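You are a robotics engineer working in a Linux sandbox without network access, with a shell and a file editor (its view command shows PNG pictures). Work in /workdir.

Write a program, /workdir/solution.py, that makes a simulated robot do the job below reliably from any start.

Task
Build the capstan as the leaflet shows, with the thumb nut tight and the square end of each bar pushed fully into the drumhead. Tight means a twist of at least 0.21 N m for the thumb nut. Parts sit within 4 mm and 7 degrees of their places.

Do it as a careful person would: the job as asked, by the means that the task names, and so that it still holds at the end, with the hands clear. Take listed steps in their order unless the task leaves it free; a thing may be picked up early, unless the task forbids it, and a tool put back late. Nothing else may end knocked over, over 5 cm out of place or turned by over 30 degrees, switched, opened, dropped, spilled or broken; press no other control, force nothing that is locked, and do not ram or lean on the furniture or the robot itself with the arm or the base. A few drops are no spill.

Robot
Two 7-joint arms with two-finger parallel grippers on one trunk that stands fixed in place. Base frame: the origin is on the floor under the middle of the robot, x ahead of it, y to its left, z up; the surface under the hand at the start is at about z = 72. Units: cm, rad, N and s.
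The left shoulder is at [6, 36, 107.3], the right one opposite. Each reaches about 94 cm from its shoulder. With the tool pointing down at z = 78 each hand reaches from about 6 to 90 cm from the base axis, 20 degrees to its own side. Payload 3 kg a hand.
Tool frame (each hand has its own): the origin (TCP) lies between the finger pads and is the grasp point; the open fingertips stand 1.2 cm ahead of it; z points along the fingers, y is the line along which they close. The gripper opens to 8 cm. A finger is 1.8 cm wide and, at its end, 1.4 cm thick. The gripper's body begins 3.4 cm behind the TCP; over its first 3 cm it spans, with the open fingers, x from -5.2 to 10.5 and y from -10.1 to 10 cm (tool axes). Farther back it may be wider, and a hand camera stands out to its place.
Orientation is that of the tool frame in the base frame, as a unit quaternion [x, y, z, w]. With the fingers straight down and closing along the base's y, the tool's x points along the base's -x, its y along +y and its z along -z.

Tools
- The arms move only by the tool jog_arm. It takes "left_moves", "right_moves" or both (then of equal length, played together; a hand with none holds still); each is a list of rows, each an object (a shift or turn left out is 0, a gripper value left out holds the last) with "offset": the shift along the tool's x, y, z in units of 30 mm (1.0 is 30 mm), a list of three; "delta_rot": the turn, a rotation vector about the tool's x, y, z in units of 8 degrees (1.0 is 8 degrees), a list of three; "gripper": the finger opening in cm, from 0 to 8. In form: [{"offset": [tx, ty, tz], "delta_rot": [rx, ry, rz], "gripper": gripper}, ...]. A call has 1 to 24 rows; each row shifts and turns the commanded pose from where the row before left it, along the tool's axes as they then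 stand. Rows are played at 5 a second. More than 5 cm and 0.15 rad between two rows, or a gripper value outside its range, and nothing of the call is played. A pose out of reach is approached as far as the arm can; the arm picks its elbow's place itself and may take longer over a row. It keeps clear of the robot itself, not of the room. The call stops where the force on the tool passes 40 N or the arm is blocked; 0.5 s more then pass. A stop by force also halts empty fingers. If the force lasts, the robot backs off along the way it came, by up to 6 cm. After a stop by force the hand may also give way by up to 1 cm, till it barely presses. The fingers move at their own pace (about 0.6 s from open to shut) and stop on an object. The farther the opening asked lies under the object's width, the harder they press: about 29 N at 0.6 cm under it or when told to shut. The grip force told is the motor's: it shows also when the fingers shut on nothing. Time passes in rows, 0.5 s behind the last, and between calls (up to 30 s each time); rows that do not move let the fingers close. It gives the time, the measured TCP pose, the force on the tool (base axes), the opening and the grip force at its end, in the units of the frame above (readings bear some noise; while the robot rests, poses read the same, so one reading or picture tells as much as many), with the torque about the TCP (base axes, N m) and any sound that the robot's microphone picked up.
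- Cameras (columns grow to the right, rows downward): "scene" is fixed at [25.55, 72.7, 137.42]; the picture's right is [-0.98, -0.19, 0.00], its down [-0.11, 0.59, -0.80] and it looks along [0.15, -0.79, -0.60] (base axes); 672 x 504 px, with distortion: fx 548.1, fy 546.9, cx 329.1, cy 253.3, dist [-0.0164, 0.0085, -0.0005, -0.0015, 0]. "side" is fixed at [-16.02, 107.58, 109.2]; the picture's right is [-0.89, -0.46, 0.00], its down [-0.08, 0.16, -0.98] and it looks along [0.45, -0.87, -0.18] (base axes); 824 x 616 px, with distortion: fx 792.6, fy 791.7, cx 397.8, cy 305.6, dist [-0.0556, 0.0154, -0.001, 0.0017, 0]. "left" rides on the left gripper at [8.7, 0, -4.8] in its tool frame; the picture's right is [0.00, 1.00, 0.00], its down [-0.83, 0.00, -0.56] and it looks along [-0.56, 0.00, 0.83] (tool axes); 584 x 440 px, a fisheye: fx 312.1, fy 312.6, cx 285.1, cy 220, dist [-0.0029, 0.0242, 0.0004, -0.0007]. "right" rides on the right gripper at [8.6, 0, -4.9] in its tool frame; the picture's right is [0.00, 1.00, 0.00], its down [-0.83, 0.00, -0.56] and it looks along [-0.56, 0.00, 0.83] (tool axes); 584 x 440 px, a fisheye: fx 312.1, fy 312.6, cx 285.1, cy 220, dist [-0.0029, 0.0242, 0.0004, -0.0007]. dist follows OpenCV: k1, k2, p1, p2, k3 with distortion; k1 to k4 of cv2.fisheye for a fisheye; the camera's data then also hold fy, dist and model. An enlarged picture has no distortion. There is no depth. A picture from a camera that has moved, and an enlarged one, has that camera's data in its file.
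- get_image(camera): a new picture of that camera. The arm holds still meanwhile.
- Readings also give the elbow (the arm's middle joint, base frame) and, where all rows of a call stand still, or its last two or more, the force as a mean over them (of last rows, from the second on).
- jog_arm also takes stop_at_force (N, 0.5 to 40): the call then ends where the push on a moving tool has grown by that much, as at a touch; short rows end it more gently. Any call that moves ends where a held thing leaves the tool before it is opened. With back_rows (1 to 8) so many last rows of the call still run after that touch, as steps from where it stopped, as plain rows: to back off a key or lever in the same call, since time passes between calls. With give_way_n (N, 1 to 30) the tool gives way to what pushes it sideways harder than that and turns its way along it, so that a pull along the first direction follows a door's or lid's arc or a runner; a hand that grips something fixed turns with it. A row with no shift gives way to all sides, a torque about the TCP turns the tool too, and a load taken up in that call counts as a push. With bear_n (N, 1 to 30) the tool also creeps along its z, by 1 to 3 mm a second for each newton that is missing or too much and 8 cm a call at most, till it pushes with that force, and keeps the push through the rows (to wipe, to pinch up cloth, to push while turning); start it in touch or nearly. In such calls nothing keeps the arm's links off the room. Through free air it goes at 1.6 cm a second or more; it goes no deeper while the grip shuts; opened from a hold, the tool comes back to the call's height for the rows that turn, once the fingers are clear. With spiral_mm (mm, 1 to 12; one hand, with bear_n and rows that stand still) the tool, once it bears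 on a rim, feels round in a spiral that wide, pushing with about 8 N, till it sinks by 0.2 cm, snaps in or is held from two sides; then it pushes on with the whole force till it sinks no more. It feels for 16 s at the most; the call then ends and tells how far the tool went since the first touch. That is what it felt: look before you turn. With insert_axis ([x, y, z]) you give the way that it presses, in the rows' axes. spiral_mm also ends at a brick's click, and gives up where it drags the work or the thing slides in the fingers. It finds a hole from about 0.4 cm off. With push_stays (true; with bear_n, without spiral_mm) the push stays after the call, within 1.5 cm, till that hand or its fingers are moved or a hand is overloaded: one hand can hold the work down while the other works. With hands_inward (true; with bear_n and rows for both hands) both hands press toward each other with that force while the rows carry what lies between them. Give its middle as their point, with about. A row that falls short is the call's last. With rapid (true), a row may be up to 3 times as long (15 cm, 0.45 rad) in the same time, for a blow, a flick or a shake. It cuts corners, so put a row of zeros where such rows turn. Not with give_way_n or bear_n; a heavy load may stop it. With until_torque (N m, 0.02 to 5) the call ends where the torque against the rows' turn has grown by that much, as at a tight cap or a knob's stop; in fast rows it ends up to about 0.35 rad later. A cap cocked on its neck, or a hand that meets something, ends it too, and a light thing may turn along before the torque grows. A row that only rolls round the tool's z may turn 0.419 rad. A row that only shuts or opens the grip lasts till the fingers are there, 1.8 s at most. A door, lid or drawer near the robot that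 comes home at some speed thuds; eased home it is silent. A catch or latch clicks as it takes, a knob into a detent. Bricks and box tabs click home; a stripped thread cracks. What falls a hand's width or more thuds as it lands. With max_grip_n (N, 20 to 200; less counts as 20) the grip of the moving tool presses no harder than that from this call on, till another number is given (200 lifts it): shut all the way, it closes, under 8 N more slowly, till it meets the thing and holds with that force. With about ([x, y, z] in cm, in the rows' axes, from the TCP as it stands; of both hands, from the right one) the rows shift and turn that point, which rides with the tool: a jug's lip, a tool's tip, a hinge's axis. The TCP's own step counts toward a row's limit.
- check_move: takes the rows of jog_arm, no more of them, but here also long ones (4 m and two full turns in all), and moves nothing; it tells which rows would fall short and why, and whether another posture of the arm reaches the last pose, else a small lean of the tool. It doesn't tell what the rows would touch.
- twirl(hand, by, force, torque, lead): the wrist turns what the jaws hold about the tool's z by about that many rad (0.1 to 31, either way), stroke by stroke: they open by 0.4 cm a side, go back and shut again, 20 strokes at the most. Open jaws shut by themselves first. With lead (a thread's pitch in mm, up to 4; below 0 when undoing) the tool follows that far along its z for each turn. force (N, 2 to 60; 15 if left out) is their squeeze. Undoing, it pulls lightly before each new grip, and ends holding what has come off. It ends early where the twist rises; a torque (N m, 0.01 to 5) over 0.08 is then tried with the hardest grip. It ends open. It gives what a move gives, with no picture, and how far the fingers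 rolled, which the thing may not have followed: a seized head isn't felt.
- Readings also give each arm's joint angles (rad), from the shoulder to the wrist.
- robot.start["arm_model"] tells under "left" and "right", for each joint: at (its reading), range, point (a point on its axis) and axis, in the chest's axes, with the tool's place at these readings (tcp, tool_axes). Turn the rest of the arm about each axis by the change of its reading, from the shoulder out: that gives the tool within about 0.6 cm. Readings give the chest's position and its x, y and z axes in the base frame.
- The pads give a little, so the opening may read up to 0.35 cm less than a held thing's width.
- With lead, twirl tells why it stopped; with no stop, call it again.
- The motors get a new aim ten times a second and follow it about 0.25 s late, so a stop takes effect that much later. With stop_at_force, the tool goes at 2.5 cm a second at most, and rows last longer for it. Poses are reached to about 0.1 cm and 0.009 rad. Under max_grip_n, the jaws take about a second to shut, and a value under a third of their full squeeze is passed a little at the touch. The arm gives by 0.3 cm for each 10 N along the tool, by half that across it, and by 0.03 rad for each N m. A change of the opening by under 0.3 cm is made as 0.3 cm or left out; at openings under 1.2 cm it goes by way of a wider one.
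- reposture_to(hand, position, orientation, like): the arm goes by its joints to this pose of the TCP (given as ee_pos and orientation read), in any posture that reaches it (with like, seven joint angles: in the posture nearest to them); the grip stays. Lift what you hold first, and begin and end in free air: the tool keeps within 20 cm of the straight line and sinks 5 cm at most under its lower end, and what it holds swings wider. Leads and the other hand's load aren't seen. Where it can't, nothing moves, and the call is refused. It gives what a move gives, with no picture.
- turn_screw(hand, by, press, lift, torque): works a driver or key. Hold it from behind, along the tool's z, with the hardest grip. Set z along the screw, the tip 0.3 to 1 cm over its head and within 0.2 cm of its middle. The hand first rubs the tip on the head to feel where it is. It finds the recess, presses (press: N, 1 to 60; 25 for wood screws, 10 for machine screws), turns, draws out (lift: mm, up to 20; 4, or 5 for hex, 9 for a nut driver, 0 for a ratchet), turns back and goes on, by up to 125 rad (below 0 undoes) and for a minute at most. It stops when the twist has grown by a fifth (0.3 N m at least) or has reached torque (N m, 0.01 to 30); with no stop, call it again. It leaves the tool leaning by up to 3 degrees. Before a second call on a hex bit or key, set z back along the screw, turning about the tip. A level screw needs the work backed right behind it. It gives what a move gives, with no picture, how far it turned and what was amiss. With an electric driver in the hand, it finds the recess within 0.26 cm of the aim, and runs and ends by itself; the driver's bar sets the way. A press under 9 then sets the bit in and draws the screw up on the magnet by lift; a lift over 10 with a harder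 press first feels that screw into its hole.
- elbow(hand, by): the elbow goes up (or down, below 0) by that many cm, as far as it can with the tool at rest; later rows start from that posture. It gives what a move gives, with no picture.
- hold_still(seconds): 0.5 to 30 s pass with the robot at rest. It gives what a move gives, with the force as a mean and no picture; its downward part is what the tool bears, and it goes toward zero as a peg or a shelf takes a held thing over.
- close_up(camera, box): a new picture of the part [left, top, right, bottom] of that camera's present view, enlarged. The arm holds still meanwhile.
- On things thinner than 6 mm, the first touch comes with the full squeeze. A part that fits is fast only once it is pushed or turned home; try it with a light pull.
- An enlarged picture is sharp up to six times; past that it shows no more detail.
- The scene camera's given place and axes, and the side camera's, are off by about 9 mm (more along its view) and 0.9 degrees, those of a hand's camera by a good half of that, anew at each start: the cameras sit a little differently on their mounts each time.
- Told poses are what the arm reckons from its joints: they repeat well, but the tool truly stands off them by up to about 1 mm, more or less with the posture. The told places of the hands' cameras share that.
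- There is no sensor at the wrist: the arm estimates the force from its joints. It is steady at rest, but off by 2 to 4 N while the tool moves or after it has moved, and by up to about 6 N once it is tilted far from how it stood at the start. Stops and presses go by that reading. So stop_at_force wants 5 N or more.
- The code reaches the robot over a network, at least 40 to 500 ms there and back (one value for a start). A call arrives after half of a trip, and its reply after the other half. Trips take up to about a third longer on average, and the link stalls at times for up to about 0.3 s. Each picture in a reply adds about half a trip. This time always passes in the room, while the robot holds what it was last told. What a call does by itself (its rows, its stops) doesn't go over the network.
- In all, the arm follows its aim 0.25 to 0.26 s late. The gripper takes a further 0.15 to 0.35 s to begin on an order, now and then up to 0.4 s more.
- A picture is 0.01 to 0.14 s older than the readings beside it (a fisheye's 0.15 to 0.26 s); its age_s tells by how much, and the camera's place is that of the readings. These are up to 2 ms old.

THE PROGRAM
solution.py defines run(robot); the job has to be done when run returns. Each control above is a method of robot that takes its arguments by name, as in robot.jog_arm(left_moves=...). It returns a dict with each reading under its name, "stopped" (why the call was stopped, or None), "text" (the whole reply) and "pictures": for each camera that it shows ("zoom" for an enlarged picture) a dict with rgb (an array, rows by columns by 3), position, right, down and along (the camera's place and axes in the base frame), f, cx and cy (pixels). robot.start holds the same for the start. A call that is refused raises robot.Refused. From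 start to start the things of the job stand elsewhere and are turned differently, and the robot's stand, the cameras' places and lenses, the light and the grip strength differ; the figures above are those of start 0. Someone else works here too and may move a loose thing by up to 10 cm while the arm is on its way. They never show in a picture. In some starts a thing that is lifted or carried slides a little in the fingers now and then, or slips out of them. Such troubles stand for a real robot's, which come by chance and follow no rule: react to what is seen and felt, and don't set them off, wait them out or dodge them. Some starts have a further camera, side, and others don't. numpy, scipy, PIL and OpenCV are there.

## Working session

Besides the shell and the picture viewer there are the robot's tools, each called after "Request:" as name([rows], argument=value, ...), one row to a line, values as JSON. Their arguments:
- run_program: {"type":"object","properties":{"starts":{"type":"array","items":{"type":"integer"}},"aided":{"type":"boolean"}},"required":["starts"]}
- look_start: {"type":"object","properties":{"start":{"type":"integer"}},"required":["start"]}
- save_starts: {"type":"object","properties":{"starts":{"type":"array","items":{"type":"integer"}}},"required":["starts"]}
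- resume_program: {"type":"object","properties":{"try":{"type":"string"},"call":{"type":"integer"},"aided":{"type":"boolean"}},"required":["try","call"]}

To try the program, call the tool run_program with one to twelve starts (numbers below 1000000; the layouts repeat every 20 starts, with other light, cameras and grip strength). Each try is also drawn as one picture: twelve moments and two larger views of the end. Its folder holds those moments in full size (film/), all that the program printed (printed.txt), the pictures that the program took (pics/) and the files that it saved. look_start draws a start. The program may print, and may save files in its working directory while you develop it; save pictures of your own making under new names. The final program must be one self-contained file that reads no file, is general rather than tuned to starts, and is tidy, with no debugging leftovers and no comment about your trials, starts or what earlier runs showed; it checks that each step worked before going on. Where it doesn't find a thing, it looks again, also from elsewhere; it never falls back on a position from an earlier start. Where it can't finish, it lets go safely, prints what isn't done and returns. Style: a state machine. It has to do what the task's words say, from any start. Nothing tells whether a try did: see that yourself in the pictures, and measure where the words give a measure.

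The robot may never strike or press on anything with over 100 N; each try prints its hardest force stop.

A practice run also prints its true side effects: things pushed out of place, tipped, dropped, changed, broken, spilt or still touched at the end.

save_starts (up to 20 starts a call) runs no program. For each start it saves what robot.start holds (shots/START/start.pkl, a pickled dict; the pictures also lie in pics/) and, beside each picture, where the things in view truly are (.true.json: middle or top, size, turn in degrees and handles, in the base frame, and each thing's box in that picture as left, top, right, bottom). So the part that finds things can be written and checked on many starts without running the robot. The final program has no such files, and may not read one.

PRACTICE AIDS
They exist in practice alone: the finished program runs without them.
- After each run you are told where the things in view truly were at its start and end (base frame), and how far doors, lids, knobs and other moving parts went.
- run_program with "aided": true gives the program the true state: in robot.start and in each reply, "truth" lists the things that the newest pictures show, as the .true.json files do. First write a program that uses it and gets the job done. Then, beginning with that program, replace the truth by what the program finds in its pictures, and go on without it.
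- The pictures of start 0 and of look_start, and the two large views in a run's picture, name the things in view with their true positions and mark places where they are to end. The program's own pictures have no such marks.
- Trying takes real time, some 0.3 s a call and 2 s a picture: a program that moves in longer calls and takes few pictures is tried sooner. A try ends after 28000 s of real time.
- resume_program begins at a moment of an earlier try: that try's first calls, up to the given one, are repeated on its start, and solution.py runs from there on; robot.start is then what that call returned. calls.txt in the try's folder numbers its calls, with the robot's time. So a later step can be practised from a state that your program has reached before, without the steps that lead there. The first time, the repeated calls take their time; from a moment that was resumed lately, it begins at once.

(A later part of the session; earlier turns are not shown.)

```bash
cd /workdir && cat src/g_grips.py src/c_parts.py
```

```text
# ----------------------------------------------------------------------------
# Ways to hold the parts
# ----------------------------------------------------------------------------

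class Grip:
    """The tool's pose in the part's frame, the width between the pads and how little the grip is liked."""

    def __init__(self, tool, width, cost=0.0):
        self.tool, self.width, self.cost = tool, width, cost
        self.opening = min(width + 1.4, 8.0)


HOVER = 2.2

# Grips with which a part can be put in its place.
FITTING_GRIPS = {
    WHELPS: [Grip(stance((1.17, 0, WHELP_HEIGHT), 180, -6), 0.8)],
    DRUMHEADS: [Grip(stance((0, 0, DRUM_TOP + 1.4 + abs(tilt) / 140), yaw, tilt), 4.2, abs(tilt) / 15)
                for yaw in range(0, 360, 30) for tilt in (0, 15, -15)],
    NUTS: [Grip(stance((0, 0, 1.4), yaw), 2.72, abs(wrap(yaw - 15, 30)) / 50) for yaw in np.arange(0, 360, 7.5)],
    BARS: [Grip(stance((3.9, 0, height), 180, tilt), 0.8, cost)
           for height, tilt, cost in ((0.37, 0, 0.0), (0.92, 0, 0.3), (0.7, 8, 0.6), (1.0, 8, 0.8))],
}

# The drumhead is wider than the fingers open; upside down, it is held by a fingertip's corner in each of two bar holes.
RIM_GRIPS = [Grip(turn(Z, yaw) @ shift(out, 0, depth) @ turn(Y, -tilt) @ turn(Z, spin), 6.9, 0.5)
             for yaw in SIXTHS for tilt, out, depth in ((20, 3.32, 0.69), (33, 3.42, 0.88), (46, 3.46, 1.05)) for spin in (0, 180)]

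# Where a part can be pinched however it lies: a point, the line along which the fingers close, and the width.
PINCHES = {
    WHELPS: [((0.84, 0, 5.3), X, 1.67), ((1.07, 0, 0.7), X, 2.15), ((0.85, 0, 2.9), Z, WHELP_HEIGHT),
             *(((0.85, 0, z), Y, 0.8) for z in (5.1, 2.9, 0.8))],
    DRUMHEADS: [((0, 0, 2.9), turn(Z, yaw)[:3, 0], 4.2) for yaw in range(0, 180, 30)],
    NUTS: [((0, 0, 0.79), Z, 1.58), *(((0, 0, 0.83), turn(Z, yaw)[:3, 0], 2.72) for yaw in range(0, 180, 15))],
    BARS: [((x, 0, 0), Y, width) for x, width in ((1.0, 0.8), (3.3, 0.8), (5.5, 0.76), (7.5, 0.72), (9.4, 0.69))],
}

# How far the tool may stand beside and above such a point, the surest first.
SEATS = ((0, 0.5), (0, 0.75), (0.2, 0.5), (-0.2, 0.5), (0, 0.95), (0.4, 0.6), (-0.4, 0.6), (0, 1.08), (0.65, 0.6), (-0.65, 0.6))

# The ways to put a part down: first those from which it can be fitted, then those halfway there.
STANDINGS = {
    WHELPS: [[UPRIGHT], [turn(X, 90), turn(X, -90)]],
    DRUMHEADS: [[UPRIGHT], [turn(Y, 90) @ turn(Z, roll) for roll in TWELFTHS]],
    NUTS: [[UPRIGHT], [turn(Y, 90) @ turn(Z, roll) for roll in ALL_ROUND], [turn(X, 180)]],
    BARS: [[turn(X, roll) for roll in range(0, 360, 90)]],
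}
STEEPEST, HIGHEST_DROP = 82, 0.9


class Take:
    """A hand and its grip on a part, and how awkward that is.

    exit is the shift that leads out into the open from there. With a stroke, the part is pushed and not held.
    """

    def __init__(self, cost, hand, grip, stroke=None):
        self.cost, self.hand, self.grip, self.stroke, self.exit = cost, hand, grip, stroke, None


def upward(tool):
    """The steepest way up that doesn't go across the pads."""
    return unit(Z - tool[2, 1] * tool[:3, 1])


def room_for(hand, bench, tool, opening, others):
    """The least gap round the gripper at a pose and an opening."""
    lowest = hand.lowest(tool, opening)
    if lowest < TABLE_LEVEL + 0.1:
        return 0.0
    return hand.room(tool, opening, others if lowest > MAT_LEVEL + 0.1 else [*others, bench.mat])


def hindrance(hand, bench, tool, opening, others):
    """How awkward it is to stand at a pose with the fingers at an opening."""
    others = [*others, bench.easel]
    room = room_for(hand, bench, tool, opening, others) if angle_between(tool[:3, 2], -Z) < STEEPEST else 0.0
    if room < 0.05:
        return OUT_OF_REACH
    shunned = sum(np.linalg.norm((tool - failed)[:3, 3]) < 1.0 and turn_between(tool, failed) < 15 for failed in bench.failures)
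    return 1 - room + 2 * shunned + hand.arm.strain(tool, others) + hand.reluctance(tool)


def loose_grips(hand, bench, kind, part, others):
    """Grips on a part as it lies, each as deep as there is room for."""
    if kind is DRUMHEADS and part.pose[2, 2] < -0.5:
        return RIM_GRIPS
    grips = []
    for point, axis, width in PINCHES[kind]:
        across = part.pose[:3, :3] @ axis
        for side in (across, -across) if abs(across[2]) < 0.75 else ():
            down = side[2] * side - Z
            level = frame(carry(part.pose, point), down, np.cross(side, down))
            for tilt in (0, -10, -20, -35, 20, 35, 48):
                for slide, lift in SEATS:
                    tool = level @ shift(slide, 0, -lift) @ turn(Y, tilt)
                    cost = (0.3 + abs(tilt) / 60 + 0.3 * lift + abs(slide) / 2 + abs(side[2])
                            + 0.05 * np.linalg.norm(tool[:3, 3] - part.middle))
                    grip = Grip(inverse(part.pose) @ tool, width, cost)
                    if room_for(hand, bench, tool, grip.opening - 0.15, [part, *others]) > 0.05:
                        grips.append(grip)
                        break
    return grips


def find_exit(take, bench, part, others):
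    """See whether the hand can come and go straight down and up, along the tool or from outside the capstan."""
    hand, tool = take.hand, part.pose @ take.grip.tool
    lift = HOVER * upward(tool)
    others = [other for other in others if other.points[:, 2].max() > part.points[:, 2].min() + HOVER - 0.3]
    apart = [other for other in others if take.grip.width and clearance(part, [other]) > -0.15]
    for way in (0 * Z, -10 * tool[:3, 2], 12 * unit((part.middle - bench.barrel.position) * (1, 1, 0))):
        path = [pose(lift + step) for step in np.r_[np.linspace(0 * Z, way, 16 if way.any() else 0), np.linspace(way, way + 12 * Z, 16)]]
        if (all(hand.room(step @ tool, take.grip.opening, others) > 0.2 for step in path[::3])
                and all(clearance(Body(part.shape, step @ part.pose), apart) > -0.05 for step in path)
                and hand.arm.strain(pose(lift + way) @ tool, others) < OUT_OF_REACH):
            take.exit = way
            return True
    return False


def feasible(takes, bench, part, others):
    """The takes that have a way in and out, the least awkward first."""
    takes = sorted((take for take in takes if take.cost < OUT_OF_REACH), key=lambda take: take.cost)
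    return (take for take in takes if find_exit(take, bench, part, others))


def easiest_turn(hand, seat, place, hold):
    """Of the yaws that a part may have in its place, the one that points the tool away from the shoulder."""
    bearing = hand.arm.bearing(seat[:3, 3])
    return min(place.turns, key=lambda yaw: abs(wrap(yaw_of(seat @ turn(Z, yaw) @ inverse(hold)) - bearing)))


def fitting_strain(hand, bench, place, grip):
    """How awkward it is to bring a part to its place in that grip."""
    seat = bench.seat(place) @ shift(HOLE_DEPTH + 0.6 if place.kind is BARS else 0)
    return hand.arm.strain(seat @ turn(Z, easiest_turn(hand, seat, place, inverse(grip.tool))) @ grip.tool)


def best_fitting(hands, bench, place, part, others):
    """The best take to put a part straight in its place; None if there is none."""
    takes = []
    for hand in hands if place.kind is not NUTS or angle_between(part.pose[:3, 2], Z) < 10 else ():
        for grip in FITTING_GRIPS[place.kind]:
            tool = part.pose @ grip.tool
            cost = grip.cost + hindrance(hand, bench, tool, grip.opening, others) if tool[2, 2] < -0.6 else OUT_OF_REACH
            if cost < OUT_OF_REACH:
                cost += abs(wrap(yaw_of(tool) - hand.arm.bearing(part.position))) / 400 + hand.arm.stretch(tool) / 200
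                takes.append(Take(cost + fitting_strain(hand, bench, place, grip), hand, grip))
    return next(feasible(takes, bench, part, others), None)


def free_spots(bench, kind, others):
    """Three points on the mat with room for a part and the fingers, the handiest first."""
    margin = kind.radius + 1.5
    spots = np.stack(np.meshgrid(*(np.arange(a + margin, b - margin) for a, b in zip(*bench.bounds))), -1).reshape(-1, 2)
    taken = [carry(body.pose, solid.wire)[:, :2] for body in others for solid in body.shape]
    room = cKDTree(np.concatenate([bench.clutter, *taken])).query(spots)[0] - kind.radius
    worth = (np.minimum(room, 4.0) - 0.05 * np.linalg.norm(spots - (47, 0), axis=1)
             + 0.1 * np.minimum(np.linalg.norm(spots - bench.barrel.position[:2], axis=1), 22))
    chosen = []
    while len(chosen) < 3 and (not chosen or room[np.argmax(worth)] > 1.5):
        chosen.append(spots[np.argmax(worth)])
        worth -= 10 * (np.linalg.norm(spots - chosen[-1], axis=1) < 10)
    return chosen


class Parking:
    """The ways to put a part down on a free spot, so that it can be taken better from there."""

    def __init__(self, hands, bench, place, part, others):
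        self.hands, self.bench, self.place, self.others = hands, bench, place, others
        self.stages = [*STANDINGS[place.kind], [pose(rotation=part.pose[:3, :3])]]
        self.spots = free_spots(bench, place.kind, others)
        self.known = {}

    def sequel(self, stage, tip, rest):
        """How awkward it is to go on with the part from a rest: to fit it, or to take it on to an earlier stage."""
        kind, bench = self.place.kind, self.bench
        if stage == 0:
            yaw = round(heading(rest[:3, 0])) if len(self.place.turns) == 1 else 0
            key = (*Body(kind.shape, rest).middle[:2].round(), yaw)
                part = Body(kind.shape, shift(*key[:2]) @ resting(kind.shape, UPRIGHT, [yaw])[0].pose)
                take = best_fitting(self.hands, bench, self.place, part, self.others)
                self.known[key] = take.cost if take else OUT_OF_REACH
            return min(self.known[key], 10.0)
        key = tip.round(1).tobytes()
            grips = sorted(loose_grips(self.hands[0], bench, kind, Body(kind.shape, rest), []), key=lambda grip: grip.cost)
            self.known[key] = [grip for earlier in range(stage) for grip in grips if self.tips(grip, earlier)][:2]
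        return min([10.0, *(hindrance(hand, bench, rest @ grip.tool, grip.opening, self.others)
                            for grip in self.known[key] for hand in self.hands)])

    def tips(self, grip, stage):
        """The standings of a stage that a grip allows. A nut may be let go leaning, as it then rights itself."""
        tips = []
        for tip in self.stages[stage]:
            tool = tip @ grip.tool
            tilt = angle_between(tool[:3, 2], -Z)
            lean = np.clip(tilt - 45, 0, 15) if self.place.kind is NUTS else 0.0
            tip = turn(unit(np.cross(tool[:3, 2], -Z)), lean) @ tip
            if tilt - lean < STEEPEST and self.drop(self.hands[0], grip, resting(self.place.kind.shape, tip, [0])[0].pose) < HIGHEST_DROP:
                tips.append((tilt, tip))
        return [tip for _, tip in sorted(tips, key=lambda item: item[0])[:2]]

    @staticmethod
    def drop(hand, grip, rest):
        """How far above its rest a part must be let go to keep the gripper off the mat."""
        return max(0.0, MAT_LEVEL + 0.12 - hand.lowest(rest @ grip.tool, grip.opening))

    def best(self, hand, grip, stage):
        """(cost, pose of the part) for the best way to put it down at a stage."""
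        best = (OUT_OF_REACH, None)
        for rank, spot in enumerate(self.spots):
            for tip in self.tips(grip, stage):
                for body in resting(self.place.kind.shape, tip, TWELFTHS):
                    rest = shift(*spot) @ body.pose
                    drop = self.drop(hand, grip, rest)
                    if rank + 2 * drop < best[0]:
                        raised = shift(z=drop) @ rest
                        cost = rank + 2 * drop + (angle_between((rest @ grip.tool)[:3, 2], -Z) / 75) ** 2
                        cost += hindrance(hand, self.bench, raised @ grip.tool, grip.opening, self.others)
                        if cost < best[0]:
                            best = min(best, (cost + self.sequel(stage, tip, rest), raised), key=lambda way: way[0])
        return best


def best_move(hands, bench, place, part, others):
    """(take, rest) to put a part down nearer to how it can be taken for fitting; None if there is no way."""
    kind = place.kind
    parking = Parking(hands, bench, place, part, [*others, part])
    grips = FITTING_GRIPS[kind] + loose_grips(hands[0], bench, kind, part, others)
    moves = []
    for stage in range(len(parking.stages)):
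        takes = (Take(grip.cost + hindrance(hand, bench, part.pose @ grip.tool, grip.opening, others), hand, grip)
                 for grip in grips if parking.tips(grip, stage) for hand in hands)
        best, move = OUT_OF_REACH, None
        for count, take in enumerate(feasible(takes, bench, part, others)):
            if take.cost > best or count > (6 if move else 25):
                break
            cost, rest = parking.best(take.hand, take.grip, stage)
            if take.cost + cost < best:
                best, move = take.cost + cost, (take, rest)
        moves.append((best, move))
        if best < 10:
            break
    return min(moves, key=lambda way: way[0])[1]


def best_rest(hands, hand, bench, place):
    """The best pose in which to put down the part that a hand holds."""
    parking = Parking(hands, bench, place, hand.held, bench.things())
    for stage in range(len(parking.stages)):
        _, rest = parking.best(hand, Grip(inverse(hand.load.pose), hand.grip.width), stage)
        if rest is not None:
            return rest
    raise Trouble(f"there is no room to put the {place.kind.name} down")


def best_nudge(hands, bench, part, others):
    """The best take to push a part that cannot be pinched out into the open; None if there is no way."""
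    wire = carry(part.pose, np.concatenate([solid.wire for solid in part.shape]))
    floor = wire[:, 2].min()
    around = others if floor > MAT_LEVEL - 0.4 else [*others, bench.mat]
    tightest = min(0.2, clearance(part, around) - 0.12)
    low, high = bench.bounds

    def openness(stroke):
        moved = Body(part.shape, pose(stroke) @ part.pose)
        room = clearance(moved, around, 2.5)
        astray = np.max(np.r_[low + 2 - moved.middle[:2], moved.middle[:2] + 2 - high, 0])
        far = min(np.linalg.norm((moved.middle - bench.barrel.position)[:2]), 18)
        return far + 2 * room - 1.5 * astray if room > tightest else -OUT_OF_REACH

    takes = []
    for yaw in heading(bench.barrel.pose[:3, 0]) + np.arange(0, 360, 30):
        way, side = turn(Z, yaw)[:3, :2].T
        gains = np.array([openness(length * way) for length in range(1, 9)]) - openness(0 * way)
        gains = gains * np.cumprod(gains > -OUT_OF_REACH / 2)
        for aside in (0, 0.6, -0.6, 2.5, -2.5, 4.6, -4.6) if gains.max() > 1.5 else ():
            near = wire[np.abs((wire - part.middle) @ side - aside) < 0.7]
            for spin, tilt in product(range(0, 360, 90), (0, 25, -25, 45)) if len(near) else ():
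                fingers = Body(finger_shape(1.4), stance((0, 0, 0), yaw + spin, tilt)).points
                tips = fingers[fingers[:, 2] < fingers[:, 2].min() + np.ptp(wire[:, 2])]
                behind = np.min((near - part.middle) @ way) - np.max(tips @ way) - 0.35
                start = part.middle + aside * side + behind * way
                tool = stance((*start[:2], floor + 0.25 - fingers[:, 2].min()), yaw + spin, tilt)
                stroke = (2 + np.argmax(gains)) * way
                grip = Grip(inverse(part.pose) @ tool, 0.0, abs(tilt) / 60 + abs(aside) / 3 + 20 / gains.max())
                if all(room_for(hands[0], bench, pose(share * stroke) @ tool, grip.opening, others) > 0.1 for share in (0, 1, 0.5, 0.25, 0.75)):
                    for hand in hands:
                        takes.append(Take(grip.cost + max(hindrance(hand, bench, end, grip.opening, others)
                                                          for end in (tool, pose(stroke) @ tool)), hand, grip, stroke))
    return next(feasible(takes, bench, part, others), None)


def sits_well(hand, bench, place, tool):
    """Whether the hand can put its part home with the tool at that pose; the nut must also turn true."""
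    off = untwist(hand.grip.tool @ hand.load.pose)
    if place.kind is NUTS and (np.hypot(*off[:2]) > 0.15 or abs(off[2]) > 0.2 or np.hypot(*off[3:5]) > 0.07):
        return False
    return (hand.grip in FITTING_GRIPS[place.kind] and hand.room(tool, hand.opening, bench.built()) > 0.03
            and hand.arm.strain(tool) < OUT_OF_REACH)


# ----------------------------------------------------------------------------
# The parts of the kit (cm)
# ----------------------------------------------------------------------------

CORNER = 1 / np.cos(np.pi / 6)
DECK_TOP, DISC_TOP, BARREL_TOP, KEY_TOP, STUD_TOP = 1.6, 2.8, 7.6, 9.0, 11.7
BARREL_FLAT = 1.8

# The origin is under the middle of the base; a slot lies along x.
BARREL = [
    box((-6.5, 6.5), (-6.5, 6.5), (1.0, DECK_TOP), "deck"),
    box((-6.5, 6.5), (-6.5, 6.5), (0.0, 1.0), "steel"),
    lathe([(4.7, DECK_TOP), (4.7, DISC_TOP)], "iron", 64),
    lathe([(BARREL_FLAT * CORNER, DISC_TOP), (BARREL_FLAT * CORNER, BARREL_TOP)], "oak", 6, 30),
    lathe([(0.8 * CORNER, BARREL_TOP), (0.8 * CORNER, KEY_TOP - 0.2), (0.63 * CORNER, KEY_TOP)], "oak", 6, 30),
    lathe([(0.4, KEY_TOP), (0.4, STUD_TOP - 0.1), (0.3, STUD_TOP)], "brass", 24),
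]

# The origin is at the foot of the straight back; x points away from the barrel.
WHELP_HEIGHT = 5.8
WHELP = [
    slab([(0.12, 0), (2.03, 0), (2.15, 0.12), (2.15, 1.3), (1.62, 2.7), (0, 2.7), (0, 0.12)], 0.8, "red"),
    slab([(0, 2.7), (1.62, 2.7), (1.32, 4.4), (0, 4.4)], 0.8, "red"),
    slab([(0, 4.4), (1.32, 4.4), (1.67, 4.6), (1.67, WHELP_HEIGHT), (0, WHELP_HEIGHT)], 0.8, "red"),
]
HOLDER = [box((-0.5, 2.65), (-0.9, 0.9), (0.0, 1.0), "holder")]
WHELP_IN_HOLDER = [slab([(0, 1.0), (2.15, 1.0), (2.15, 1.3), (1.62, 2.7), (0, 2.7)], 0.8, "red"), *WHELP[1:], *HOLDER]

# The origin is under the middle; a bar hole lies along x.
DRUM_RADIUS, DRUM_TOP, HUB_TOP, HOLE_LEVEL, HOLE_MOUTH = 4.4, 2.2, 3.3, 1.25, 1.04
DRUMHEAD = [lathe([(DRUM_RADIUS, low), (DRUM_RADIUS, high)], material, 64) for low, high, material in
            ((0.0, 0.2, "drum"), (0.2, 0.5, "iron"), (0.5, 1.8, "drum"), (1.8, 2.1, "iron"), (2.1, DRUM_TOP, "drum"))]
DRUMHEAD.append(lathe([(2.1, DRUM_TOP), (2.1, HUB_TOP)], "iron"))

# The origin is under the middle; a corner lies along x.
NUT = [lathe([(1.41, 0.38), (1.41, 1.28), (1.21, 1.58)], "brass", 12), lathe([(1.0, 0.0), (1.0, 0.38)], "brass", 24)]

# The origin is the middle of the square end; x runs to the handle.
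BAR_LENGTH = 10.4
BAR = [
    Solid([(x, a * s, b * s) for x, s in ((0, 0.27), (0.15, 0.4), (4.2, 0.4)) for a in (-1, 1) for b in (-1, 1)], "ash"),
    lathe([(0.39, 4.2), (0.34, BAR_LENGTH - 0.22), (0.22, BAR_LENGTH)], "ash", 20, place=turn(Y, 90)),
]
RAILS = [box((x - 0.35, x + 0.35), (-2.1, 2.1), (-1.2, -0.4), "holder") for x in (2.0, 8.4)]

# The gripper behind its fingers, with the camera on its stick, in the tool frame.
PALM = [box((-2.0, 2.0), (-10.1, 10.1), (-12.0, -3.4), "vague"), box((-5.3, 7.0), (-3.5, 3.5), (-16.0, -4.5), "vague"),
        lathe([(6.0, -27.0), (6.0, -12.0)], "vague", 8)]
WRIST = [box((-7.5, 7.5), (-7.5, 7.5), (-7.5, 7.5), "vague")]
CAMERA = box((-2.0, 2.0), (-2.0, 2.0), (-3.0, 0.6), "vague")


@lru_cache(None)
def finger_shape(opening):
    """Both fingers in the tool frame; faces that aren't modelled closely are vague."""
    shape = []
    for side in (-1, 1):
        for top, inner, outer, material in ((-0.53, 0.35, 0.96, "pad"), (-0.53, 0.02, 0.35, "vague"),
                                            (-0.6, 0.96, 1.43, "hand")):
            corners = [(0.88, top), (-0.9, top), (0.88, 0.92), (-0.9, 0.92), (0.58, 1.22), (-0.6, 1.22)]
            shape.append(Solid([(x, side * (opening / 2 + y), z) for x, z in corners for y in (inner, outer)], material))
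        arm = [(0.9, 0.85, -0.6), (0.9, 1.5, -0.6), (1.1, 1.6, -3.4), (1.1, 3.2, -2.4), (1.1, 3.2, -3.4)]
        shape.append(Solid([(a * x, side * (opening / 2 + y), z) for x, y, z in arm for a in (-1, 1)], "vague"))
    return shape
```

```bash
cd /workdir && sed -n 396,900p runs/042_start62/log.txt | grep "STATE\|!!\|way\|move\|gap\|located\|refit\|fit#.*NUT" | cut -c1-230
```

```text
  refit#74 DRUMHEAD [73] share 0.93 at [63.97 -0.03 80.49] d [-0.01 -0.02  0.02] [-0.1  0.1 -0.2]
STATE choose t 341.9 call 226 real 470 cpu 36 drumhead left 
STATE measure t 341.9 call 226 real 470 cpu 36 thumb nut left [62.43 36.64 74.31]
  locate fit#75 NUT [74, 75] share 0.49 at [62.53 37.68 72.01] d [0. 0. 0.] [0. 0. 0.]
   located NUT [62.54 37.68 72.8 ] yaw -8 up [-0.01 -0.    1.  ]
STATE plan t 352.5 call 233 real 480 cpu 37 thumb nut left 
   way (np.float64(0.28), 'left', array([0. , 0. , 1.4]), array([15.,  0.,  0.]), array([0., 0., 0.]))
STATE grasp t 352.5 call 233 real 481 cpu 38 thumb nut left 
  fit#76 NUT [76, 74, 75] share 0.49 at [62.52 37.65 72.03] d [-0.01 -0.03  0.02] [ 0.2 -0.1 -0.4]
  fit#77 NUT [76] share 0.47 at [62.51 37.62 72.02] d [ 0.   -0.03 -0.  ] [ 0. -0. -0.]
STATE carry t 367.9 call 241 real 492 cpu 38 thumb nut left 
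!! CARRY: the part has slipped out of the left hand
STATE recover t 369.1 call 242 real 494 cpu 38 thumb nut left 
STATE survey t 369.1 call 242 real 494 cpu 38 thumb nut left 
STATE inspect t 375.5 call 247 real 502 cpu 40 thumb nut left 
  refit#81 NUT [79, 80] share 0.06 at [63.96 -0.02 83.78] d [ 0.04 -0.    0.03] [0.2 0.2 0. ]
STATE choose t 385.8 call 252 real 511 cpu 41 thumb nut right 
STATE measure t 389.1 call 253 real 513 cpu 41 thumb nut left [61.93 33.8  74.31]
  locate fit#82 NUT [81, 82] share 0.37 at [62.24 34.62 73.93] d [0. 0. 0.] [ 0. -0. -0.]
   located NUT [62.25 34.3  73.2 ] yaw 66 up [-0.37  0.15 -0.92]
STATE plan t 397.8 call 260 real 528 cpu 45 thumb nut left 
   way None
   move ('left', np.float64(1.86), 2.72, array([-0.18,  0.31, -0.19]), array([0., 0., 0.]), array([47.19, -0.11, 74.48]), array([ 0.,  0., -1.]))
STATE grasp t 397.8 call 260 real 556 cpu 59 thumb nut left 
  fit#83 NUT [83, 81, 82] share 0.33 at [62.29 34.64 73.91] d [0.04 0.04 0.01] [-0.2  0.5 -0.8]
  fit#84 NUT [83] share 0.27 at [62.3  34.64 73.9 ] d [0.01 0.01 0.01] [ 0.  0. -0.]
STATE set_down t 430.8 call 268 real 580 cpu 59 thumb nut left 
!! SET_DOWN: the part has slipped out of the left hand
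STATE recover t 438.0 call 271 real 588 cpu 59 thumb nut left 
STATE survey t 439.1 call 272 real 589 cpu 59 thumb nut left 
STATE inspect t 444.3 call 277 real 597 cpu 61 thumb nut left 
  refit#88 NUT [86, 87] share 0.06 at [63.97 -0.07 83.79] d [-0.03 -0.03  0.01] [ 0.1  0.2 -0. ]
STATE choose t 454.5 call 282 real 607 cpu 62 thumb nut right 
STATE measure t 454.5 call 282 real 607 cpu 62 thumb nut right [47.28  0.1  74.12]
  locate fit#89 NUT [88, 89] share 0.52 at [47.23 -0.2  74.48] d [-0.  0.  0.] [-0.  0.  0.]
   located NUT [47.23 -0.2  73.69] yaw 3 up [-0.  0. -1.]
STATE plan t 463.2 call 289 real 618 cpu 64 thumb nut right 
   way None
   move ('right', np.float64(0.57), 2.72, array([-0.  ,  0.  ,  0.08]), array([0., 0., 0.]), array([47.19, 13.89, 74.48]), array([ 0.,  0., -1.]))
STATE grasp t 463.2 call 289 real 637 cpu 81 thumb nut right 
  fit#90 NUT [90, 88, 89] share 0.48 at [47.22 -0.2  74.66] d [-0.01 -0.01 -0.17] [-0.   0.1 -0. ]
  fit#91 NUT [90] share 0.40 at [47.23 -0.18 74.67] d [ 0.01 -0.02 -0.01] [0. 0. 0.]
STATE set_down t 494.7 call 297 real 667 cpu 81 thumb nut right 
  refit#92 NUT [91] share 0.31 at [47.2  13.82 76.47] d [-0.01  0.   -0.01] [-0.  -0.2  0. ]
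   gap [13.98 16.76 -9.1 ]
STATE measure t 509.3 call 305 real 694 cpu 82 thumb nut right [47.18 13.93 73.69]
  locate fit#93 NUT [92, 93] share 0.51 at [47.19 13.96 74.48] d [0. 0. 0.] [ 0. -0.  0.]
   located NUT [47.19 13.95 73.69] yaw 0 up [-0.  0. -1.]
STATE plan t 518.9 call 312 real 704 cpu 84 thumb nut right 
   way None
   move ('right', np.float64(0.96), 2.72, array([0.  , 0.  , 0.08]), array([0., 0., 0.]), array([ 47.19, -14.11,  74.48]), array([ 0.,  0., -1.]))
STATE grasp t 518.9 call 312 real 715 cpu 94 thumb nut right 
  fit#94 NUT [94, 92, 93] share 0.47 at [47.18 13.94 74.69] d [-0.01  0.02 -0.21] [-0.   0.1 -0. ]
  fit#95 NUT [94] share 0.43 at [47.18 13.93 74.7 ] d [ 0.    0.01 -0.  ] [-0.  0. -0.]
STATE set_down t 545.3 call 320 real 734 cpu 95 thumb nut right 
  refit#96 NUT [95] share 0.34 at [ 47.29 -14.2   76.35] d [-0.03  0.07  0.1 ] [ 0.3 -0.1  0.2]
   gap [-14.09  16.69  -9.07]
STATE measure t 559.6 call 328 real 752 cpu 95 thumb nut right [ 47.25 -14.14  73.69]
  locate fit#97 NUT [96, 97] share 0.53 at [ 47.14 -14.12  72.91] d [0. 0. 0.] [ 0. -0. -0.]
   located NUT [ 47.14 -14.12  73.7 ] yaw -4 up [-0.01  0.    1.  ]
STATE plan t 571.8 call 336 real 765 cpu 98 thumb nut right 
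   way (np.float64(0.25), 'right', array([0. , 0. , 1.4]), array([45.,  0.,  0.]), array([0., 0., 0.]))
STATE grasp t 571.8 call 336 real 766 cpu 99 thumb nut right 
  fit#98 NUT [98, 96, 97] share 0.53 at [ 47.13 -14.13  73.03] d [-0.01 -0.01  0.12] [-0.5 -0.1  0.1]
  fit#99 NUT [98] share 0.55 at [ 47.14 -14.13  73.04] d [0.02 0.   0.01] [ 0. -0. -0.]
STATE carry t 589.0 call 344 real 780 cpu 99 thumb nut right 
  refit#100 NUT [99] share 0.36 at [65.91  1.96 87.81] d [-0.17 -0.13 -0.06] [-6.  6. -0.]
STATE set_down t 592.7 call 348 real 789 cpu 100 thumb nut right 
  refit#102 NUT [101] share 0.36 at [47.35 14.17 74.99] d [0.2  0.18 0.04] [ 5.8 -5.9  0. ]
   gap [ 14.05  16.83 -10.77]
STATE measure t 609.2 call 356 real 815 cpu 103 thumb nut right [47.12 13.95 73.69]
  locate fit#103 NUT [102, 103] share 0.50 at [47.09 13.92 74.48] d [0. 0. 0.] [0. 0. 0.]
   located NUT [47.09 13.92 73.69] yaw 0 up [-0.  0. -1.]
STATE plan t 615.7 call 362 real 823 cpu 105 thumb nut right 
   way None
   move ('right', np.float64(0.97), 2.72, array([-0.  ,  0.  ,  0.08]), array([0., 0., 0.]), array([ 47.19, -14.11,  74.48]), array([ 0.,  0., -1.]))
STATE grasp t 615.7 call 362 real 836 cpu 119 thumb nut right 
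  fit#104 NUT [104, 102, 103] share 0.46 at [47.08 13.91 74.67] d [-0.01  0.01 -0.19] [-0.  0. -0.]
  fit#105 NUT [104] share 0.45 at [47.11 13.92 74.69] d [ 0.03 -0.   -0.02] [-0.  0.  0.]
STATE set_down t 644.1 call 370 real 856 cpu 119 thumb nut right 
  refit#106 NUT [105] share 0.33 at [ 47.14 -14.16  76.43] d [-0.06 -0.03  0.03] [ 0.   0.1 -0. ]
   gap [-14.02  16.83  -9.1 ]
STATE measure t 658.2 call 378 real 874 cpu 120 thumb nut right [ 47.17 -14.12  73.69]
  locate fit#107 NUT [106, 107] share 0.52 at [ 47.16 -14.13  74.49] d [0. 0. 0.] [ 0.  0. -0.]
   located NUT [ 47.16 -14.13  73.7 ] yaw 0 up [-0. -0. -1.]
STATE plan t 669.8 call 386 real 885 cpu 122 thumb nut right 
   way None
   move ('right', np.float64(0.56), 2.72, array([-0.  ,  0.  ,  0.08]), array([0., 0., 0.]), array([47.19, 13.89, 74.48]), array([ 0.,  0., -1.]))
STATE grasp t 669.8 call 386 real 901 cpu 138 thumb nut right 
  fit#108 NUT [108, 106, 107] share 0.46 at [ 47.15 -14.12  74.68] d [-0.02 -0.01 -0.2 ] [-0.1  0.  -0. ]
  fit#109 NUT [108] share 0.40 at [ 47.16 -14.11  74.69] d [ 0.01 -0.02 -0.01] [-0.  0. -0.]
STATE set_down t 700.5 call 394 real 918 cpu 138 thumb nut right 
  refit#110 NUT [109] share 0.35 at [47.29 13.87 76.45] d [-0.01 -0.06 -0.  ] [ 0.1  0.1 -0. ]
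   gap [14.01 16.67 -9.05]
STATE measure t 715.1 call 402 real 935 cpu 139 thumb nut right [47.28 13.91 73.69]
  locate fit#111 NUT [110, 111] share 0.51 at [47.26 13.96 74.48] d [ 0. -0.  0.] [-0.  0.  0.]
   located NUT [47.26 13.96 73.69] yaw 0 up [-0.  0. -1.]
STATE plan t 724.3 call 409 real 944 cpu 141 thumb nut right 
   way None
   move ('right', np.float64(0.96), 2.72, array([-0.  ,  0.  ,  0.08]), array([0., 0., 0.]), array([ 47.19, -14.11,  74.48]), array([ 0.,  0., -1.]))
STATE grasp t 724.3 call 409 real 957 cpu 154 thumb nut right 
  fit#112 NUT [112, 110, 111] share 0.47 at [47.24 13.95 74.68] d [-0.02  0.   -0.2 ] [-0.1  0.1  0.1]
  fit#113 NUT [112] share 0.44 at [47.24 13.96 74.69] d [-0.   -0.01 -0.01] [0. 0. 0.]
STATE set_down t 751.7 call 417 real 975 cpu 155 thumb nut right 
  refit#114 NUT [113] share 0.37 at [ 47.15 -14.03  76.4 ] d [ 0.05 -0.02  0.03] [-0.3 -0.4 -0.1]
   gap [-13.93  16.79  -9.11]
STATE measure t 766.2 call 425 real 994 cpu 155 thumb nut right [ 47.21 -14.04  73.7 ]
  locate fit#115 NUT [114, 115] share 0.56 at [ 47.24 -14.05  72.91] d [0. 0. 0.] [-0.  0. -0.]
   located NUT [ 47.25 -14.05  73.7 ] yaw 1 up [-0.01  0.    1.  ]
STATE plan t 777.1 call 433 real 1005 cpu 158 thumb nut right 
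   way (np.float64(0.24), 'right', array([0. , 0. , 1.4]), array([15.,  0.,  0.]), array([0., 0., 0.]))
STATE grasp t 777.1 call 433 real 1006 cpu 159 thumb nut right 
  fit#116 NUT [116, 114, 115] share 0.55 at [ 47.2  -14.06  73.  ] d [-0.04 -0.01  0.09] [-0.4  0.2 -0.1]
  fit#117 NUT [116] share 0.54 at [ 47.19 -14.06  73.  ] d [-0.01  0.    0.  ] [-0. -0.  0.]
STATE carry t 793.9 call 441 real 1022 cpu 159 thumb nut right 
  refit#118 NUT [117] share 0.31 at [66.17  2.1  87.87] d [ 0.06 -0.01  0.01] [-0.1  0.  -0. ]
STATE start_nut t 797.6 call 445 real 1030 cpu 160 thumb nut right 
  refit#120 NUT [119] share 0.28 at [63.93 -0.05 85.81] d [-0.01 -0.    0.01] [-0.1  0.   0. ]
   gap [0.07 0.02 0.96]
   gap [0.07 0.03 0.96]
!! START_NUT: the thumb nut does not go onto the stud
STATE recover t 804.6 call 450 real 1042 cpu 161 thumb nut right 
STATE set_down t 813.8 call 457 real 1059 cpu 161 thumb nut right 
  refit#123 NUT [122] share 0.29 at [47.18 13.87 74.86] d [0. 0. 0.] [-0.  0. -0.]
   gap [ 14.04  16.72 -10.75]
STATE measure t 828.4 call 464 real 1082 cpu 164 thumb nut right [47.2  13.96 73.69]
  locate fit#124 NUT [123, 124] share 0.50 at [47.21 13.9  74.49] d [ 0. -0.  0.] [-0. -0. -0.]
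   located NUT [47.21 13.9  73.7 ] yaw 0 up [-0.    0.01 -1.  ]
STATE plan t 836.6 call 471 real 1092 cpu 166 thumb nut right 
   way None
   move ('right', np.float64(1.46), 2.72, array([-0.  ,  0.  ,  0.08]), array([0., 0., 0.]), array([ 47.19, -14.11,  74.48]), array([ 0.,  0., -1.]))
STATE grasp t 836.6 call 471 real 1109 cpu 183 thumb nut right 
  fit#125 NUT [125, 123, 124] share 0.48 at [47.2  13.9  74.69] d [-0.01  0.01 -0.2 ] [-0.  -0.1  0.1]
  fit#126 NUT [125] share 0.46 at [47.22 13.91 74.71] d [ 0.02 -0.01 -0.02] [0. 0. 0.]
STATE set_down t 868.4 call 479 real 1130 cpu 184 thumb nut right 
!! SET_DOWN: the part has slipped out of the right hand
STATE recover t 876.1 call 482 real 1140 cpu 184 thumb nut right 
STATE survey t 877.2 call 483 real 1141 cpu 184 thumb nut right 
STATE inspect t 884.9 call 488 real 1149 cpu 185 thumb nut right 
  refit#130 NUT [128, 129] share 0.07 at [63.97 -0.03 83.79] d [ 0.01 -0.    0.01] [-0.2  0.4  0. ]
STATE choose t 894.5 call 493 real 1157 cpu 186 thumb nut right 
STATE measure t 894.5 call 493 real 1157 cpu 186 thumb nut right [ 47.33 -14.02  73.69]
  locate fit#131 NUT [130, 131] share 0.54 at [ 47.19 -14.12  72.91] d [0. 0. 0.] [0. 0. 0.]
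   located NUT [ 47.2  -14.13  73.7 ] yaw -1 up [-0.01  0.    1.  ]
STATE plan t 903.9 call 500 real 1168 cpu 189 thumb nut right 
   way (np.float64(1.25), 'right', array([0. , 0. , 1.4]), array([15.,  0.,  0.]), array([0., 0., 0.]))
STATE grasp t 903.9 call 500 real 1169 cpu 190 thumb nut right 
  fit#132 NUT [132, 130, 131] share 0.55 at [ 47.17 -14.12  73.02] d [-0.02  0.01  0.11] [-0.2  0.2  0. ]
  fit#133 NUT [132] share 0.53 at [ 47.18 -14.1   73.03] d [0.01 0.02 0.01] [-0.  0.  0.]
STATE carry t 920.7 call 508 real 1184 cpu 190 thumb nut right 
  refit#134 NUT [133] share 0.29 at [66.09  2.05 87.9 ] d [-0.05 -0.01  0.  ] [ 0.  -0.3 -0. ]
STATE start_nut t 924.4 call 512 real 1192 cpu 191 thumb nut right 
  refit#136 NUT [135] share 0.33 at [63.9  -0.1  85.78] d [-0.01 -0.01  0.02] [ 0.2 -0.5  0. ]
   gap [-0.02  0.09  0.99]
   gap [ 0.03 -0.03  0.98]
!! START_NUT: the thumb nut does not go onto the stud
STATE recover t 931.3 call 517 real 1207 cpu 191 thumb nut right 
STATE carry t 942.1 call 524 real 1225 cpu 191 thumb nut right 
  refit#139 NUT [138] share 0.29 at [66.08  1.97 87.85] d [-0.01 -0.01  0.01] [ 0.  -0.2  0. ]
STATE start_nut t 944.4 call 527 real 1231 cpu 192 thumb nut right 
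  refit#141 NUT [140] share 0.30 at [63.94  0.02 85.86] d [ 0.01  0.01 -0.  ] [-0.   0.1  0. ]
```

```bash
cd /workdir && cat dev/dv.py dev/case.py; ls runs/042_start62 | grep -v "^v[0-9]" | head -80
```

```text
import sys,glob,pickle,json,os
import numpy as np,cv2
np.set_printoptions(precision=3,suppress=True,linewidth=200)
for f in sorted(glob.glob('/workdir/src/[a-y]_*.py')): exec(compile(open(f).read(),f,'exec'))
def load(path,err=np.eye(4)):
    d=pickle.load(open(path,'rb')); v=View(list(d['pictures'].values())[0]); v.pose=v.pose@err; v.reply=d; return v
def loadpic(png,err=np.eye(4)):
    c=json.load(open(png[:-4]+'.json')); c['rgb']=cv2.imread(png)[:,:,::-1]; v=View(c); v.pose=v.pose@err; return v
def bright(v,g=0.65,k=1):
    im=(255*(v.rgb[:,:,::-1]/255.)**g).astype(np.uint8).copy()
    return cv2.resize(im,None,fx=k,fy=k,interpolation=cv2.INTER_CUBIC) if k!=1 else im
def dots(im,px,col,k=1,r=0):
    for u in np.atleast_2d(px):
        if np.all(np.abs(u)<1e4): cv2.circle(im,(int(((u[0]+.5)*k-.5)*8),int(((u[1]+.5)*k-.5)*8)),max(4,r*8),col,-1,cv2.LINE_AA,3)
def overlay(v,bodies,k=1,im=None,col=(0,255,0),sp=6):
    if im is None: im=bright(v,k=k)
    for b in bodies:
        e=carry(inverse(b.pose),v.eye)
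        for s in b.shape:
            p,t=s.outline(e,b.pose[2,:3],sp/v.focal[0])
            if not len(p): continue
            P=carry(b.pose,p); d=np.linalg.norm(P-v.eye,axis=1)
            ok=cast(bodies,v.eye,unit(P-v.eye))[0]>d-0.1
            dots(im,v.project(P[ok]),col,k)
    return im
def tile(ims,cols,path=None,H=None):
    if H: ims=[cv2.resize(i,(int(i.shape[1]*H/i.shape[0]),H),interpolation=cv2.INTER_AREA) for i in ims]
    h=max(i.shape[0] for i in ims); ims=[np.pad(i,((0,h-i.shape[0]),(0,0),(0,0))) for i in ims]
    rows=[np.hstack(ims[i:i+cols]) for i in range(0,len(ims),cols)]
    W=max(r.shape[1] for r in rows)
    out=np.vstack([np.pad(r,((0,0),(0,W-r.shape[1]),(0,0))) for r in rows])
    cv2.imwrite(path or '/workdir/m1.png',out)
def truth(s):
    th={}
    for f in glob.glob(f'/workdir/shots/{s}/pics/*.true.json'):
        for t in json.load(open(f))['things']: th[(t['name'],tuple(t['centre']))]=t
    return list(th.values())
def true_bodies(things):
    out=[]
    for t in things:
        c=np.array(t['centre']); R=turn(Z,t['yaw']); n=t['name']
        if n=='capstan barrel': out.append(('barrel',Body(BARREL,pose(c)@R@shift(z=-5.85))))
        if n=='capstan whelp': out.append(('whelp',Body(WHELP,pose(c)@R@shift(-1.08,0,-2.9))))
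        if n=='capstan bar': out.append(('bar',Body(BAR,pose(c)@R@shift(-5.2))))
        if n=='drumhead': out.append(('drum',Body(DRUMHEAD,pose(c)@R@shift(z=-1.62))))
        if n=='thumb nut': out.append(('nut',Body(NUT,pose(c)@R@shift(z=-.9))))
    return out
def lv(run,n):
    r=glob.glob(f'/workdir/runs/{run}*')[0]; d=pickle.load(open(f'{r}/v{n:03d}.pkl','rb'))
    v=View.__new__(View); v.__dict__.update(d); v.rgb=cv2.imdecode(d['png'],1).astype(np.float32); v.smooth=cv2.GaussianBlur(v.rgb,(0,0),0.8)
    v.fingers=Body(finger_shape(max(d['opening'],.1)),v.tool); return v
def fits(run): return pickle.load(open(glob.glob(f'/workdir/runs/{run}*')[0]+'/fits.pkl','rb'))
def show(run,ns,cols=3,H=440,path=None,raw=False,g=0.65):
    try: F=fits(run)
    except Exception: F=[]
    ims=[]
    for n in ns:
        v=lv(run,n); im=bright(v,g); best={}
        for name,vs,p0,p1,r in F:
            key=(name,tuple(np.round(p1[:2,3]/2.5)))
            if n in vs and name!='?' and r>=best.get(key,(0,))[0]: best[key]=(r,Body(globals()[name],p1))
        if not raw:
            for r,b in best.values(): overlay(v,[b],im=im,sp=9,col=(0,255,0) if r>.55 else (0,0,255))
        cv2.putText(im,str(n),(5,25),0,0.8,(255,255,255),2); ims.append(im)
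    tile(ims,cols,path,H)
def diag(v,body,others,g=0.6,k=1,mag=6):
    im=bright(v,g,k); p,n,st=expected_edges(v,body,others); px=v.project(carry(body.pose,p))
    off,good=find_edges(v,px,n,st,6.0)
    for u,nn,o,gd in zip(px,n,off,good):
        dots(im,u,(0,255,0) if gd and abs(o)<1.5 else (0,255,255) if gd else (255,0,255),k,1)
        if gd: cv2.line(im,tuple(np.int32(u*k*8)),tuple(np.int32((u+mag*o*nn)*k*8)),(255,255,255),1,cv2.LINE_AA,3)
    return im
exec(open('/workdir/dev/dv.py').read())
import re,time
class R: start=pickle.load(open('/workdir/shots/0/start.pkl','rb'))
def clean(P): return pose(P[:3,3],Rotation.from_matrix(P[:3,:3]).as_matrix())
def job_of(run,call):
    st=pickle.load(open(f'/workdir/runs/{run}/state_{call}.pkl','rb')); job=Job(R)
    mk=lambda x: x and Body(globals()[x[0]],clean(x[1]))
    b=job.bench=Bench(Body(BARREL,clean(st['barrel'])),Body([Solid(st['mat'],'mat')],np.eye(4)))
    for p in b.places:
        for n,w,f,t in st['places']:
            if n==p.name: p.where,p.filled,p.tight=clean(w),f,t
        if p.name==st['place']: job.place=p
    for h,x in zip(job.hands,st['hands']): h.mount,h.aim=clean(x[0]),clean(x[1])
    b.clutter=st.get('clutter',b.clutter); b.stands=[mk(x) for x in st['stands']]
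    b.loose={k:[mk(x) for x in st['loose'].get(k.name,[])] for k in (DRUMHEADS,WHELPS,BARS,NUTS)}
    return job
def case(run,text,which=0):
    L=open(f'/workdir/runs/{run}/log.txt').read().split('\n'); i=[i for i,l in enumerate(L) if l.startswith('!!') and text in l][which]
    l=[x for x in L[:i] if 'locate fit#' in x][-1]; name,vs,_,p1,_=fits(run)[int(re.search(r'fit#(\d+)',l)[1])]
    call=int([x for x in L[:i] if x.startswith('STATE choose')][-1].split()[5]); job=job_of(run,call)
    w=[x for x in L[:i] if x.startswith('STATE grasp')][-1]; job.place=next(p for p in job.bench.places if p.name in w)
    part=Body(globals()[name],clean(p1)); k=job.place.kind
    job.bench.loose[k]=[x for x in job.bench.loose[k] if np.linalg.norm(x.middle-part.middle)>3]+[part]; job.part=part
    return job
def top(bodies,centre,extra=(),half=22,k=11):
    im=np.full((2*half*k,2*half*k,3),255,np.uint8)
    px=lambda P: np.int32(np.c_[half-(P[:,1]-centre[1]),half-(P[:,0]-centre[0])]*k)
    S=[(carry(b.pose,s.points),s.material) for b in bodies for s in b.shape]
    for P,m in sorted(S,key=lambda x:x[0][:,2].max()):
        h=cv2.convexHull(px(P)); cv2.fillConvexPoly(im,h,[min(255,2*c) for c in COLOURS[m][::-1]]); cv2.polylines(im,[h],True,(0,0,0))
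    for b,col in extra:
        for s in b.shape: cv2.polylines(im,[cv2.convexHull(px(carry(b.pose,s.points)))],True,col)
    return im
ang=lambda tool: (round(yaw_of(tool)),round(angle_between(tool[:3,2],-Z)))
CASES=(('032_start41','cannot be',0),('032_start41','cannot be',1),('032_start43','whelp cannot',0),('032_start43','drumhead cannot',0),('032_start44','cannot be',0),('032_start46','cannot be',0))
if __name__=='__main__':
    ims=[]
    for c in CASES:
        job=case(*c); b=job.bench; o=b.things(but=job.part); k=job.place.kind
        g=loose_grips(job.hands[0],b,k,job.part,o); print(c,job.part.middle,'grips',len(g))
        for x in g: print('   ',x.width,x.tool[:3,3].round(1),ang(job.part.pose@x.tool),[round(hindrance(h,b,job.part.pose@x.tool,x.width,o),1) for h in job.hands])
        ims.append(top([b.mat,*b.things()],b.barrel.position,[(job.part,(255,0,0))]))
    tile(ims,3)
calls.txt
film
film.png
fits.pkl
log.txt
others.pkl
pics
printed.txt
solution.py
state_110.pkl
state_112.pkl
state_125.pkl
state_136.pkl
state_138.pkl
state_151.pkl
state_162.pkl
state_164.pkl
state_177.pkl
state_189.pkl
state_191.pkl
state_197.pkl
state_198.pkl
state_214.pkl
state_224.pkl
state_226.pkl
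state_241.pkl
state_242.pkl
state_247.pkl
state_252.pkl
state_253.pkl
state_268.pkl
state_271.pkl
state_277.pkl
state_282.pkl
state_297.pkl
state_305.pkl
state_320.pkl
state_328.pkl
state_34.pkl
state_344.pkl
state_348.pkl
state_35.pkl
state_356.pkl
state_370.pkl
state_378.pkl
state_394.pkl
state_402.pkl
state_417.pkl
state_425.pkl
state_441.pkl
state_450.pkl
state_457.pkl
state_464.pkl
state_47.pkl
state_479.pkl
state_482.pkl
state_488.pkl
state_493.pkl
state_508.pkl
state_517.pkl
state_524.pkl
state_532.pkl
state_539.pkl
state_546.pkl
state_564.pkl
state_572.pkl
state_58.pkl
state_588.pkl
state_596.pkl
state_60.pkl
state_612.pkl
state_620.pkl
state_636.pkl
state_644.pkl
state_660.pkl
state_668.pkl
state_683.pkl
state_691.pkl
state_707.pkl
state_715.pkl
```

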